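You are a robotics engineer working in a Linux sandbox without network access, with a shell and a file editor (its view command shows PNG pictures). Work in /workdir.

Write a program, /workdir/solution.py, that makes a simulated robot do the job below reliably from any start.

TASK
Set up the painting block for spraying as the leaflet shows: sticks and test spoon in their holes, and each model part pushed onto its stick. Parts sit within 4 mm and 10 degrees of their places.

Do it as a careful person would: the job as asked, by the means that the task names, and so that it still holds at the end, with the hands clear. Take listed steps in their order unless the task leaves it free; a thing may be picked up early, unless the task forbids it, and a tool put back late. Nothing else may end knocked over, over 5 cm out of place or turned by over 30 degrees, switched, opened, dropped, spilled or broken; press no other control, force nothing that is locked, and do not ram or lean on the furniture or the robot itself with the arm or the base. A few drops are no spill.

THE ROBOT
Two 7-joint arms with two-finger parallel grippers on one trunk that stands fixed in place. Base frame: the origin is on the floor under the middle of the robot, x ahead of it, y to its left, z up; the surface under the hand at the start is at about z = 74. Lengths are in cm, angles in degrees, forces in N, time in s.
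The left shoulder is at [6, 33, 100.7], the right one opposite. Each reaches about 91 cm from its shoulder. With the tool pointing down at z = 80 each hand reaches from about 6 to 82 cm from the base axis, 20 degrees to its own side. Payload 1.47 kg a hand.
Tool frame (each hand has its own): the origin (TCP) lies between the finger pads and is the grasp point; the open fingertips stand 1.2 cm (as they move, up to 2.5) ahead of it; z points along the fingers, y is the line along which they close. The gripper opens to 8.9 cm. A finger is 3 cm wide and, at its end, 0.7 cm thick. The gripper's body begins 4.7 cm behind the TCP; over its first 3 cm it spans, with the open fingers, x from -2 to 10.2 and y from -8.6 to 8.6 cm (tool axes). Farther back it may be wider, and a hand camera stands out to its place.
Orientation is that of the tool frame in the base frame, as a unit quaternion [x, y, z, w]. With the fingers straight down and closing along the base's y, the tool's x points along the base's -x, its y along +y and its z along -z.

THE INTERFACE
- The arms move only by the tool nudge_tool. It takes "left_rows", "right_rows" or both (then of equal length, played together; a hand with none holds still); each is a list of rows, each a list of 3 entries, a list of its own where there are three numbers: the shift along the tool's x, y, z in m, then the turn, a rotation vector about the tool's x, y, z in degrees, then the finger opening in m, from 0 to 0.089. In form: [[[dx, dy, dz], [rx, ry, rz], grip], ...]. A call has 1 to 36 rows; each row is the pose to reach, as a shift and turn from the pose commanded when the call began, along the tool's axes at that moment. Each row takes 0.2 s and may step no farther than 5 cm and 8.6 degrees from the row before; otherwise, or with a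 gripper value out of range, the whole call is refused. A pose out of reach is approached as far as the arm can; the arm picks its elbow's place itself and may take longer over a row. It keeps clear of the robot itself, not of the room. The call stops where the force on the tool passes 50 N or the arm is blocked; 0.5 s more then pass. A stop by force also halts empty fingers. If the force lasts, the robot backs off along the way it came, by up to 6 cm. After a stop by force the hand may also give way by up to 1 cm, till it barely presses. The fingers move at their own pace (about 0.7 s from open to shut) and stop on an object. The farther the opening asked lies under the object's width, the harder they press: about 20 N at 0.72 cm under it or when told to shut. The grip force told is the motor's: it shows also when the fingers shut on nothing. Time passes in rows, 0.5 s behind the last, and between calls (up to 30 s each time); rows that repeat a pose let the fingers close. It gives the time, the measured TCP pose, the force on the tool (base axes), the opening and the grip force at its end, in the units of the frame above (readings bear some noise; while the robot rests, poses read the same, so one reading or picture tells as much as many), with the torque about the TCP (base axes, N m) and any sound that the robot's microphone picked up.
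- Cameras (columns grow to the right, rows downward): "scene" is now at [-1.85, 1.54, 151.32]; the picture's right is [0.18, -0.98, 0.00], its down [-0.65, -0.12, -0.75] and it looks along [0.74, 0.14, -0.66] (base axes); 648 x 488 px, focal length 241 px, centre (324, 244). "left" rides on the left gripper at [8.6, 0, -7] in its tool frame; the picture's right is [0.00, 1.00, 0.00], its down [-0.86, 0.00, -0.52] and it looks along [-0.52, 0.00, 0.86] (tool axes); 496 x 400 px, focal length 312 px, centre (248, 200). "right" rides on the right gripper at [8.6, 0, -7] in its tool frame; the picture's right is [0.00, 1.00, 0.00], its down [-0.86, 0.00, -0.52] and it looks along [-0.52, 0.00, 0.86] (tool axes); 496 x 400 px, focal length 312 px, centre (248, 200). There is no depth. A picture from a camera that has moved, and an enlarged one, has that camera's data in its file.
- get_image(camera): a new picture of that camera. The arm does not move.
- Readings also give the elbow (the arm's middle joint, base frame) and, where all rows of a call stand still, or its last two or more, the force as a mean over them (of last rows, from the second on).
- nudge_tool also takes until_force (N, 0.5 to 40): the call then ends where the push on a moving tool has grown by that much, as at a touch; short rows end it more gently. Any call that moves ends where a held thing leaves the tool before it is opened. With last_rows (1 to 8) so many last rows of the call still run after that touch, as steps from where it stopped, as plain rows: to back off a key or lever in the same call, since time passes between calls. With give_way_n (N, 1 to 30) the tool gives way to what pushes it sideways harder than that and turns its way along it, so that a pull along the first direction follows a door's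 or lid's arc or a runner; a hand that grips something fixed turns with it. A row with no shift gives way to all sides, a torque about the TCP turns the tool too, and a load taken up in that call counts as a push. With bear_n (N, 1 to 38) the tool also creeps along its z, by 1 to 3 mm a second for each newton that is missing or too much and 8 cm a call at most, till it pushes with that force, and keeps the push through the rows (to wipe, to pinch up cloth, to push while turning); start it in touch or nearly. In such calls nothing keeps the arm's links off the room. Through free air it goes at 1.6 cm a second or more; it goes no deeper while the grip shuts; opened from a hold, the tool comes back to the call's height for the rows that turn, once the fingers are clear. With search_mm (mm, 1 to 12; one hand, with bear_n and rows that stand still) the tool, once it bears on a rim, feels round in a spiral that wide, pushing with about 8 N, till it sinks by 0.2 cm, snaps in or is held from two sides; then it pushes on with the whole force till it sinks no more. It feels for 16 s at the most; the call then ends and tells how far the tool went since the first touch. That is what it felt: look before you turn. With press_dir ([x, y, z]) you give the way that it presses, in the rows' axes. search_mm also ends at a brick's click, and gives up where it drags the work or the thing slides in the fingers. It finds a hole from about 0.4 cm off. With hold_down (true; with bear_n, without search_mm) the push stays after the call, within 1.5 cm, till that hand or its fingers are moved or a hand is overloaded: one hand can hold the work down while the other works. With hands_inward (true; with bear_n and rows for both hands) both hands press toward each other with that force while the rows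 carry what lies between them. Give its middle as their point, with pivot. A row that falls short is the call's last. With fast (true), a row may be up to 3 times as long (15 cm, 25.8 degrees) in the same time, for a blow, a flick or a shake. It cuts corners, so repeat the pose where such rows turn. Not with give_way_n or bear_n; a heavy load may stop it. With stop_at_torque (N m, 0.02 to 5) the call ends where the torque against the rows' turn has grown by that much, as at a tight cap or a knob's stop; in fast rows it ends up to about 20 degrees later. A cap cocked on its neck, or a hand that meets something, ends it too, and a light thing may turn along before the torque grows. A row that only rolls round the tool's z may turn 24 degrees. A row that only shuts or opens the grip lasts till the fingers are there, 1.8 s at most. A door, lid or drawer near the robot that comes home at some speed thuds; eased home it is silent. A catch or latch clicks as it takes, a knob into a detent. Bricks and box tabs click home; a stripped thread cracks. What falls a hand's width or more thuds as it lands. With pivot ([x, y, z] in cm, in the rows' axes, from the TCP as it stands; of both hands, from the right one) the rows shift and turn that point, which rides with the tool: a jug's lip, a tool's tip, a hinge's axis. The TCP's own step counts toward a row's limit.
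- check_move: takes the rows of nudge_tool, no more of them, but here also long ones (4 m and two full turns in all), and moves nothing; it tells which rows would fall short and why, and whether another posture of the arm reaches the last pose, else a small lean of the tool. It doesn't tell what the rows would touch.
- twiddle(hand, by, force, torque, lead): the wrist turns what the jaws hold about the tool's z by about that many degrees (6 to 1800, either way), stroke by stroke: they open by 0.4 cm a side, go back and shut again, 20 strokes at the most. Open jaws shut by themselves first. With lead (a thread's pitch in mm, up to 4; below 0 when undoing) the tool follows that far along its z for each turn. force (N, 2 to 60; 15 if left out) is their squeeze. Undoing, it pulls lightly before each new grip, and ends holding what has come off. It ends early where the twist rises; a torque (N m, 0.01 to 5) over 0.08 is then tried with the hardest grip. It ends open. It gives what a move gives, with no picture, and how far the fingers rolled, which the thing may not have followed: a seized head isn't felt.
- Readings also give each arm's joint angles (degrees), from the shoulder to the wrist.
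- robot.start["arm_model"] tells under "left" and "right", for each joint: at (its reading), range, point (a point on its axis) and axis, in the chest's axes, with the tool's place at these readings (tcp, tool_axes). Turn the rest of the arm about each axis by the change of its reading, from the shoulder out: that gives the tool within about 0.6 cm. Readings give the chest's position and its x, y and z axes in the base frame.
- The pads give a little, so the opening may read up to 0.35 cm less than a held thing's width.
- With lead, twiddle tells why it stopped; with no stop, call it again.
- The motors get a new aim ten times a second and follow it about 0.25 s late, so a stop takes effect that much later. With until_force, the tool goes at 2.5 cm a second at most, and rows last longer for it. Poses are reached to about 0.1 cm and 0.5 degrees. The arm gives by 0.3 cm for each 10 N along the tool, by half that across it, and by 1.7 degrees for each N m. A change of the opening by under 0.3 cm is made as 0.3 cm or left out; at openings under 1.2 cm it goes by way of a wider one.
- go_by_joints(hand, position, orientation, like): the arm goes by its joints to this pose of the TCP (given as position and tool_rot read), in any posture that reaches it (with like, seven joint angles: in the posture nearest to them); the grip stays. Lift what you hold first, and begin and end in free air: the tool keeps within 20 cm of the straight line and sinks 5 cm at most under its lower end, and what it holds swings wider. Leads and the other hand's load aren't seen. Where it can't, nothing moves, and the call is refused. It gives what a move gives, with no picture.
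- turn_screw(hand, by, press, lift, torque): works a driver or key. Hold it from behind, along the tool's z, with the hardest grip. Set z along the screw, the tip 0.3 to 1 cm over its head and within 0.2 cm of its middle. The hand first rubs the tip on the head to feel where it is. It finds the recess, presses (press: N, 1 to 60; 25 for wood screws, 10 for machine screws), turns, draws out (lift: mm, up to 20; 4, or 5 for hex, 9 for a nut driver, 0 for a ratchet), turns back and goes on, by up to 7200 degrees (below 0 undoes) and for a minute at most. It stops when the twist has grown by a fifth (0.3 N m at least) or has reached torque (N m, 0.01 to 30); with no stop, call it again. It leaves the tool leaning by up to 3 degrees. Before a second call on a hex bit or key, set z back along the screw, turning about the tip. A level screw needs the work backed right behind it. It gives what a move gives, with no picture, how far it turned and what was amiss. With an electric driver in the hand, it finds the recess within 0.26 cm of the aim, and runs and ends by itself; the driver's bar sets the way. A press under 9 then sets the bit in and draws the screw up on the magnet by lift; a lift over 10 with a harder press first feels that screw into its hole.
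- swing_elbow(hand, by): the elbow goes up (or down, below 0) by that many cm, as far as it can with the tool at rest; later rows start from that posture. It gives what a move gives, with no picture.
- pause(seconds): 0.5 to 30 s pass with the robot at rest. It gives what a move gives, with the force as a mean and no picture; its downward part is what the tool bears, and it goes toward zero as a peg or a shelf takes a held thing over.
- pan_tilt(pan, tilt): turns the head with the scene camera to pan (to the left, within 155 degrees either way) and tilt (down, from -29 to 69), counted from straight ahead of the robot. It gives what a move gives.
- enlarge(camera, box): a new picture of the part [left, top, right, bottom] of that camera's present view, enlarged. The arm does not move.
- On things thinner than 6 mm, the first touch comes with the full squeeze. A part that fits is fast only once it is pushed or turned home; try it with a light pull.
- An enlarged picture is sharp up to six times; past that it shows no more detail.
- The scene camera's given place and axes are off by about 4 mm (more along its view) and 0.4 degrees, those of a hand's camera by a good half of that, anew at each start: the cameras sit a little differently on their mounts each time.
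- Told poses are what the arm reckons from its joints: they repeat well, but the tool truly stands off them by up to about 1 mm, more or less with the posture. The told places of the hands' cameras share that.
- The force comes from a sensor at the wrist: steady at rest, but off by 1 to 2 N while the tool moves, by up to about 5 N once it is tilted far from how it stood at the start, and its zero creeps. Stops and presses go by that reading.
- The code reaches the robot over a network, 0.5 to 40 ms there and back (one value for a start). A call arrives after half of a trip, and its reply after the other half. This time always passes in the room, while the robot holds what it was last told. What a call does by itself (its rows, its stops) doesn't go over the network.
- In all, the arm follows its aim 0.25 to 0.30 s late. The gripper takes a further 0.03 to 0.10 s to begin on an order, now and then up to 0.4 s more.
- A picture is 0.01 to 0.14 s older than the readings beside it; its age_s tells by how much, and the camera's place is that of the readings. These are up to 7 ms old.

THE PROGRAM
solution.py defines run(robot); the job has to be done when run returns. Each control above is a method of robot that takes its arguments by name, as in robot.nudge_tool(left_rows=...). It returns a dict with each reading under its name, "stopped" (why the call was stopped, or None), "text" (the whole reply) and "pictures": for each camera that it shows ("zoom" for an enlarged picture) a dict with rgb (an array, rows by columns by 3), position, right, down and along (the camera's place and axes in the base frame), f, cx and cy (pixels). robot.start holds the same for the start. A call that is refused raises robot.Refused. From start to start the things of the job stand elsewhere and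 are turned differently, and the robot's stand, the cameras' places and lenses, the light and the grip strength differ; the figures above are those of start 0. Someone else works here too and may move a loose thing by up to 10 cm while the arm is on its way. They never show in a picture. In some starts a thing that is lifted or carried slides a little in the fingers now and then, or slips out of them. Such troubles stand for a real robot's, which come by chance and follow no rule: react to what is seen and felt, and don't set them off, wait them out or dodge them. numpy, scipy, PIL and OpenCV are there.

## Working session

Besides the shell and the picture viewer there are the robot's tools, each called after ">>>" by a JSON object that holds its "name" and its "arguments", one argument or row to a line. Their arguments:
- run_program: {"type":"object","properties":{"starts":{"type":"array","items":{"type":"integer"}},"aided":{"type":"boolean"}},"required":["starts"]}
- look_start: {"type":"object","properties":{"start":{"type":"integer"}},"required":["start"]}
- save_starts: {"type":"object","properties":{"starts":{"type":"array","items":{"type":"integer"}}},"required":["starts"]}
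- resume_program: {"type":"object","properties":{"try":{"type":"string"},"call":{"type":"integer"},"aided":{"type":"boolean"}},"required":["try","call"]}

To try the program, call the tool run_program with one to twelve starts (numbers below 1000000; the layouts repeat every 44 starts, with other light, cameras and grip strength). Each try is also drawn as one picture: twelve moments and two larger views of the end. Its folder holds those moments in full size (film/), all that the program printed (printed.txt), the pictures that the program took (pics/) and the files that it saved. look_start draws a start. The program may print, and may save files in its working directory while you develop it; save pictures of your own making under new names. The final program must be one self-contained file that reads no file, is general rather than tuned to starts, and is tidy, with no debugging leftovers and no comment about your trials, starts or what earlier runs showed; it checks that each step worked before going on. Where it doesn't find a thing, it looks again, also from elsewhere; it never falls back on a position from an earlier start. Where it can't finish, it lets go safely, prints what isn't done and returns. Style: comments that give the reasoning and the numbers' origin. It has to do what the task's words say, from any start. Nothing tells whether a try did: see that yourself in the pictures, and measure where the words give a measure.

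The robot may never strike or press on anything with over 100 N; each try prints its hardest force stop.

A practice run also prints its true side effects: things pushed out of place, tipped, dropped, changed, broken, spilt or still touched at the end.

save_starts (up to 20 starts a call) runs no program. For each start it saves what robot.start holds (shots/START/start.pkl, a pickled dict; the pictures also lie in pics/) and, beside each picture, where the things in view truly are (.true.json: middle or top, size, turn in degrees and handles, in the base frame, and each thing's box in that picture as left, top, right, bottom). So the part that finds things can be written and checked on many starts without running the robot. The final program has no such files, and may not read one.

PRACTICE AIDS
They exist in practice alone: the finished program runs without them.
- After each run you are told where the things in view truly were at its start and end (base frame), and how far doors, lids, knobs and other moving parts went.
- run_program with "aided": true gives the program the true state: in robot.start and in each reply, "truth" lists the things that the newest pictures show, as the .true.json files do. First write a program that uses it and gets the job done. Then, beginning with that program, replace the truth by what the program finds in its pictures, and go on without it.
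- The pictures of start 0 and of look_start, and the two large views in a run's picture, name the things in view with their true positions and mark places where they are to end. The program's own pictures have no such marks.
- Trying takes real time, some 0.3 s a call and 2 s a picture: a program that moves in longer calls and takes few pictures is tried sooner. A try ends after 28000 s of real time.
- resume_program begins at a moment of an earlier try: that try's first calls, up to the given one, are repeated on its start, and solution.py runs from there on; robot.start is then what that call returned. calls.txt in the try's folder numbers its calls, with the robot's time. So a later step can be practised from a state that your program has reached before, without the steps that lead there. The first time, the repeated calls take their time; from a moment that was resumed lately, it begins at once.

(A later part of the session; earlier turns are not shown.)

View /workdir/dev/endmont_a.png

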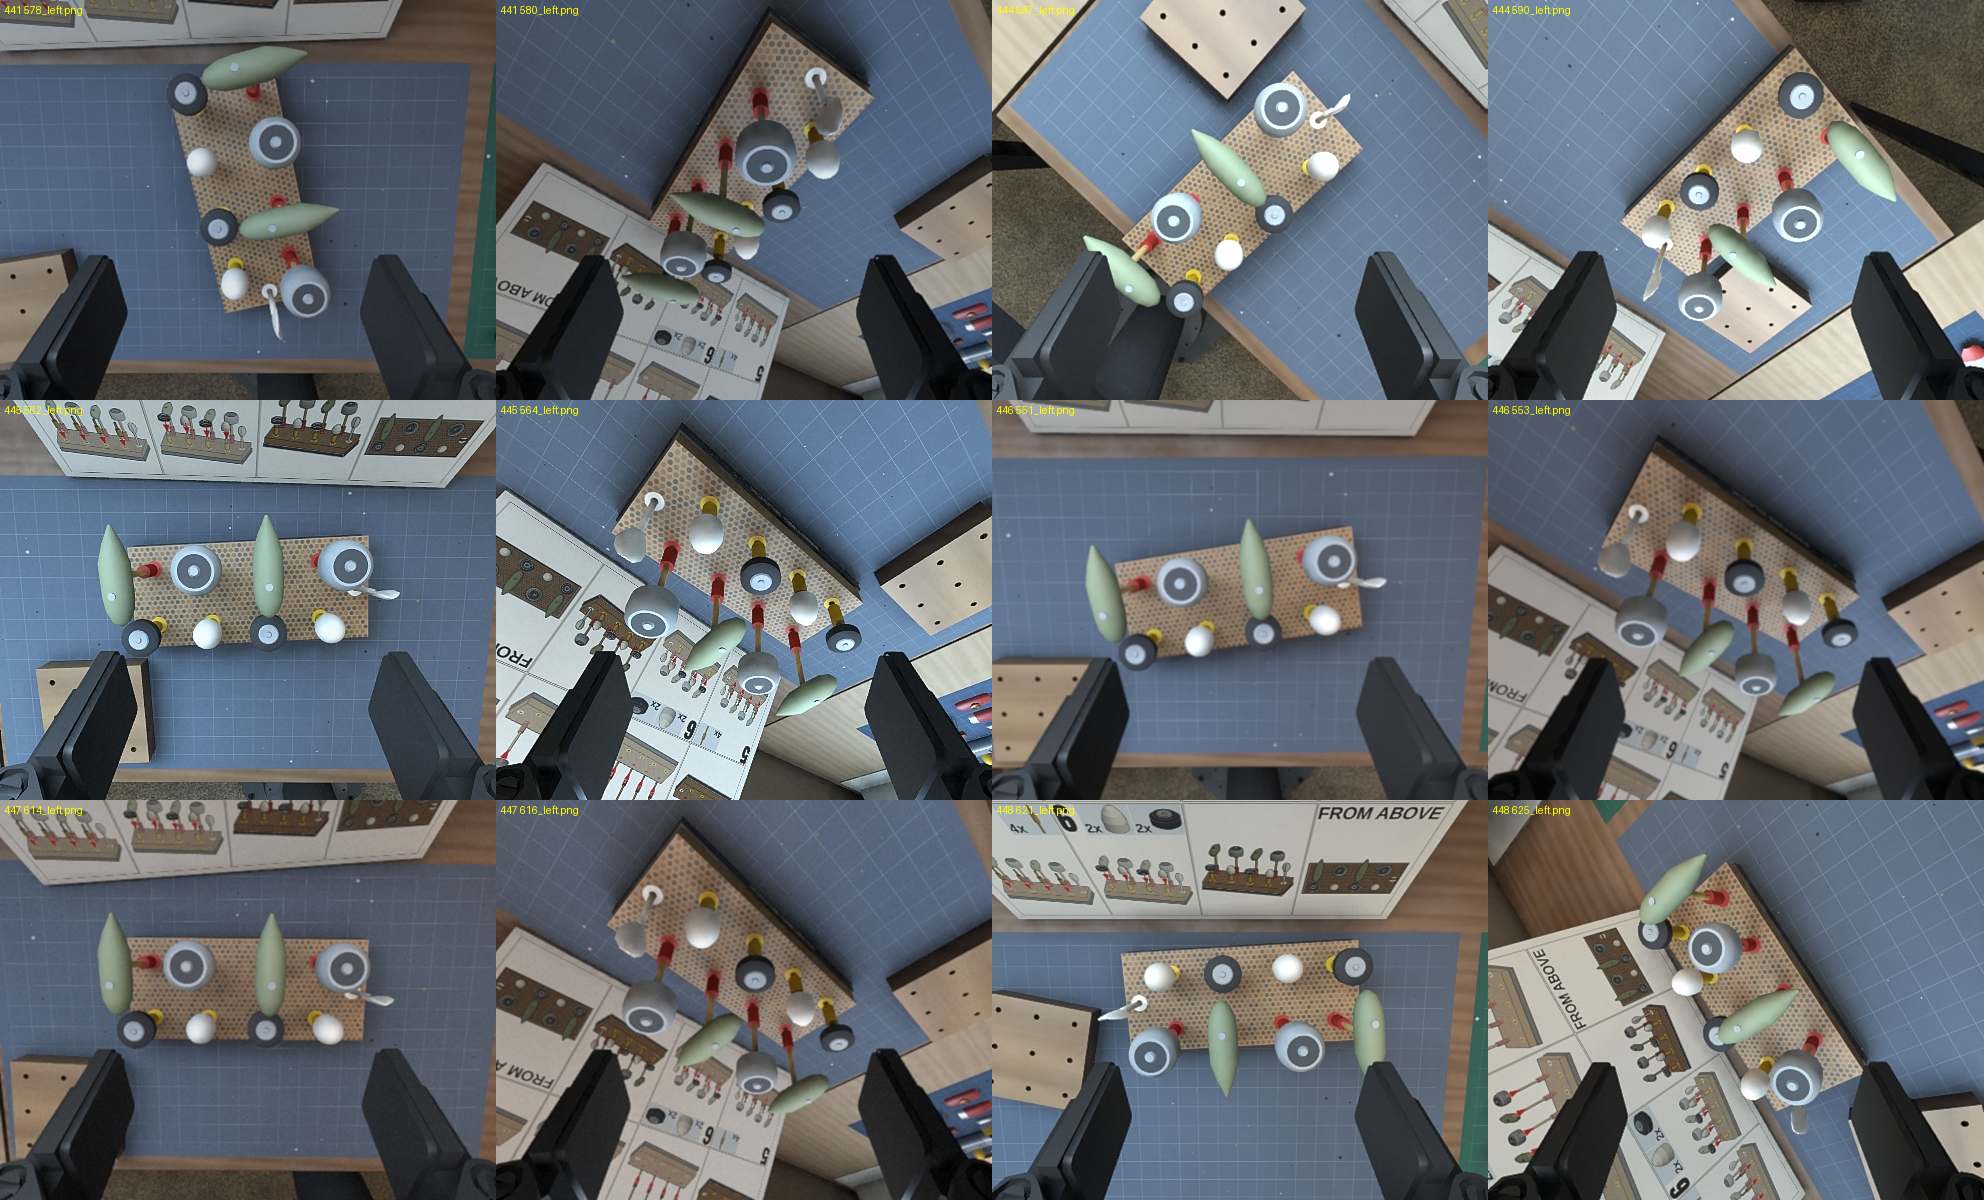

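View /workdir/dev/endmont_b.png

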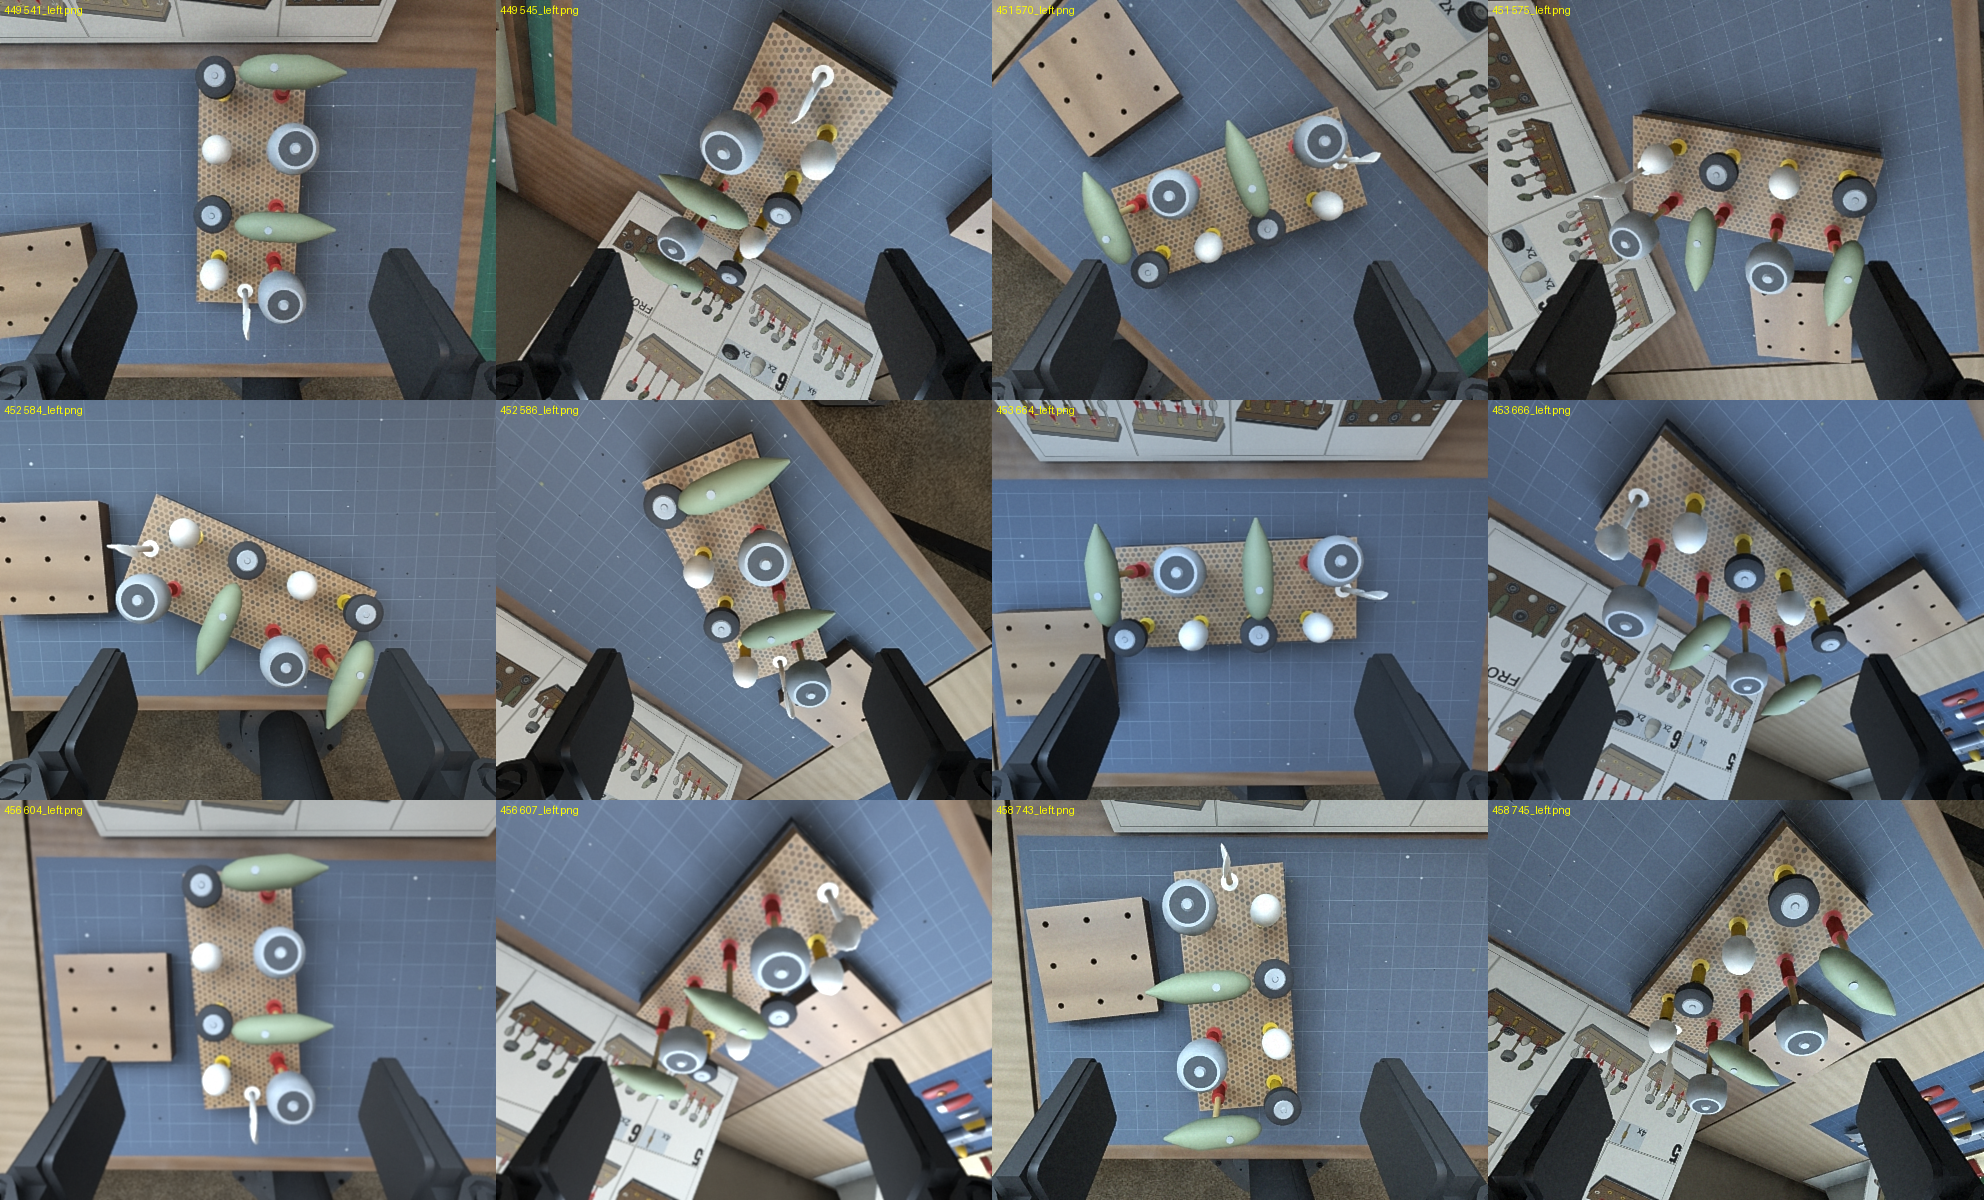

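View /workdir/dev/m.png

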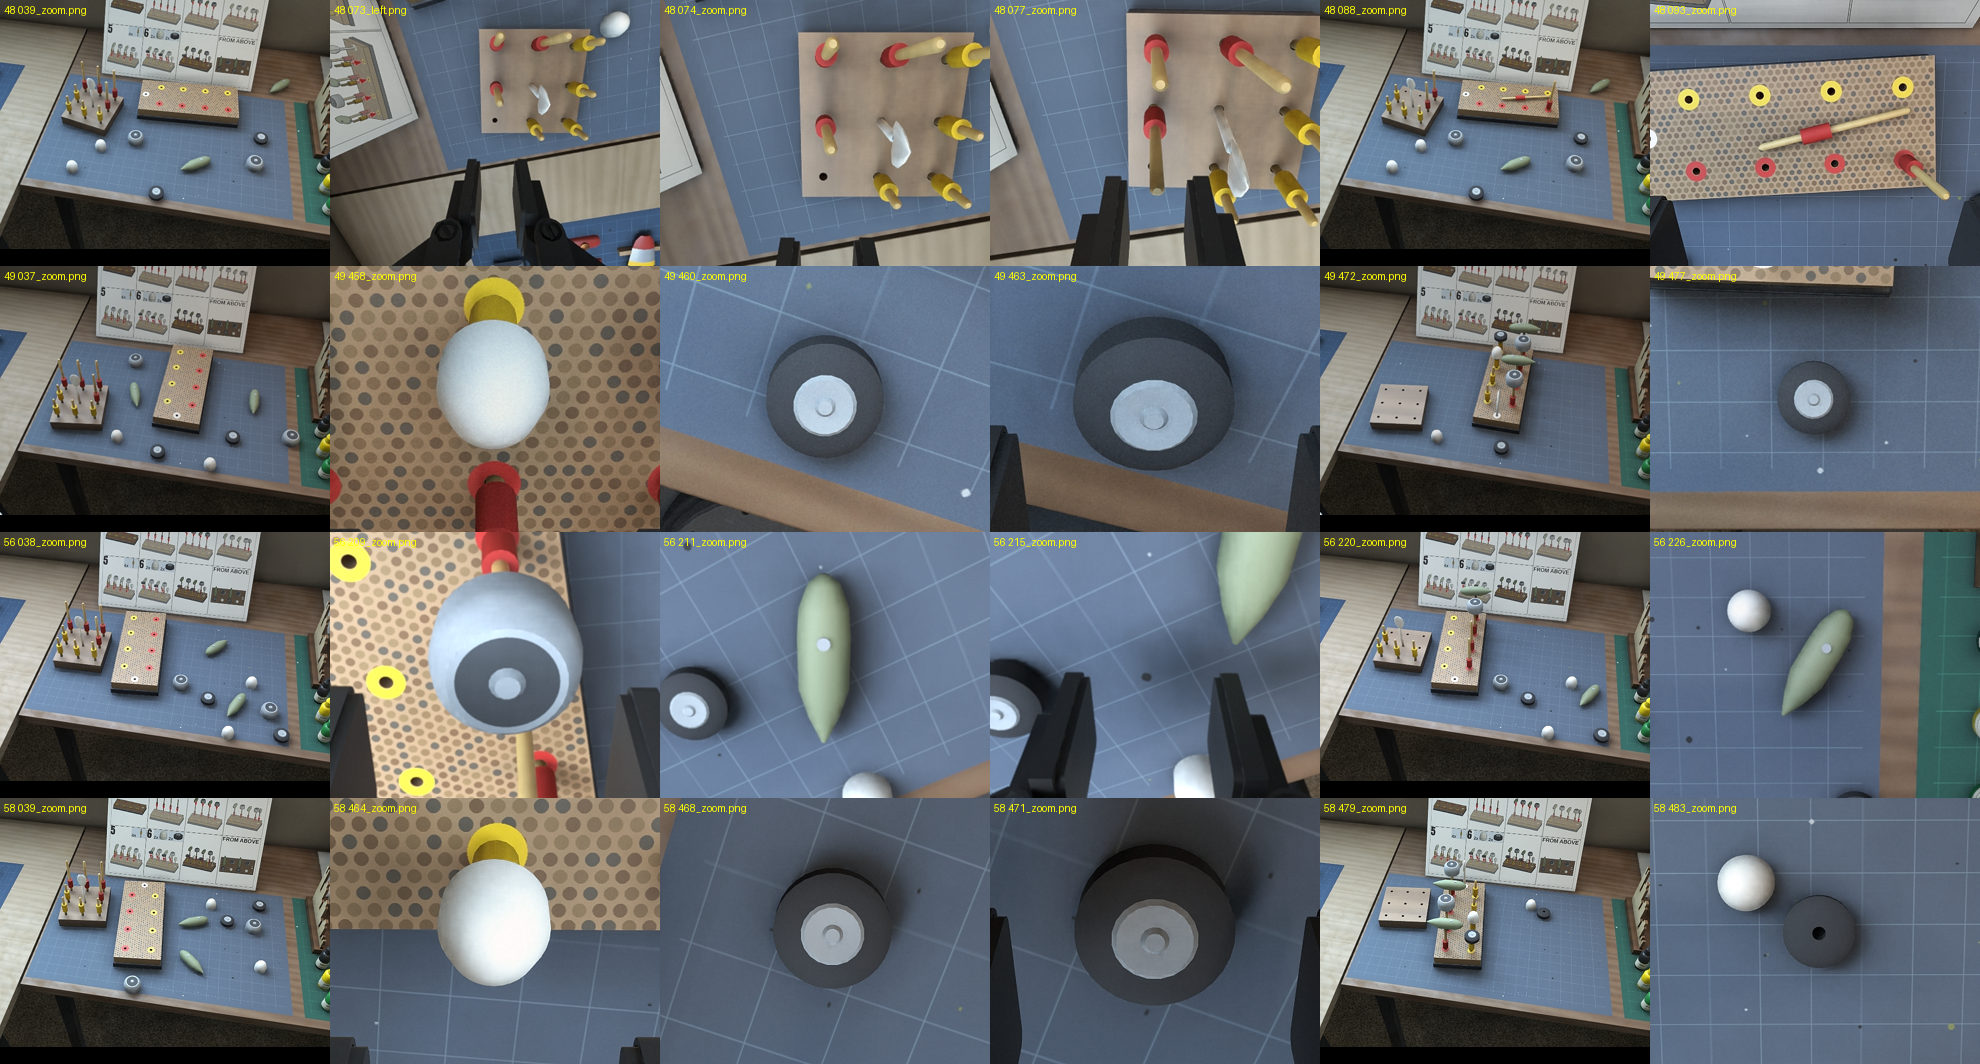

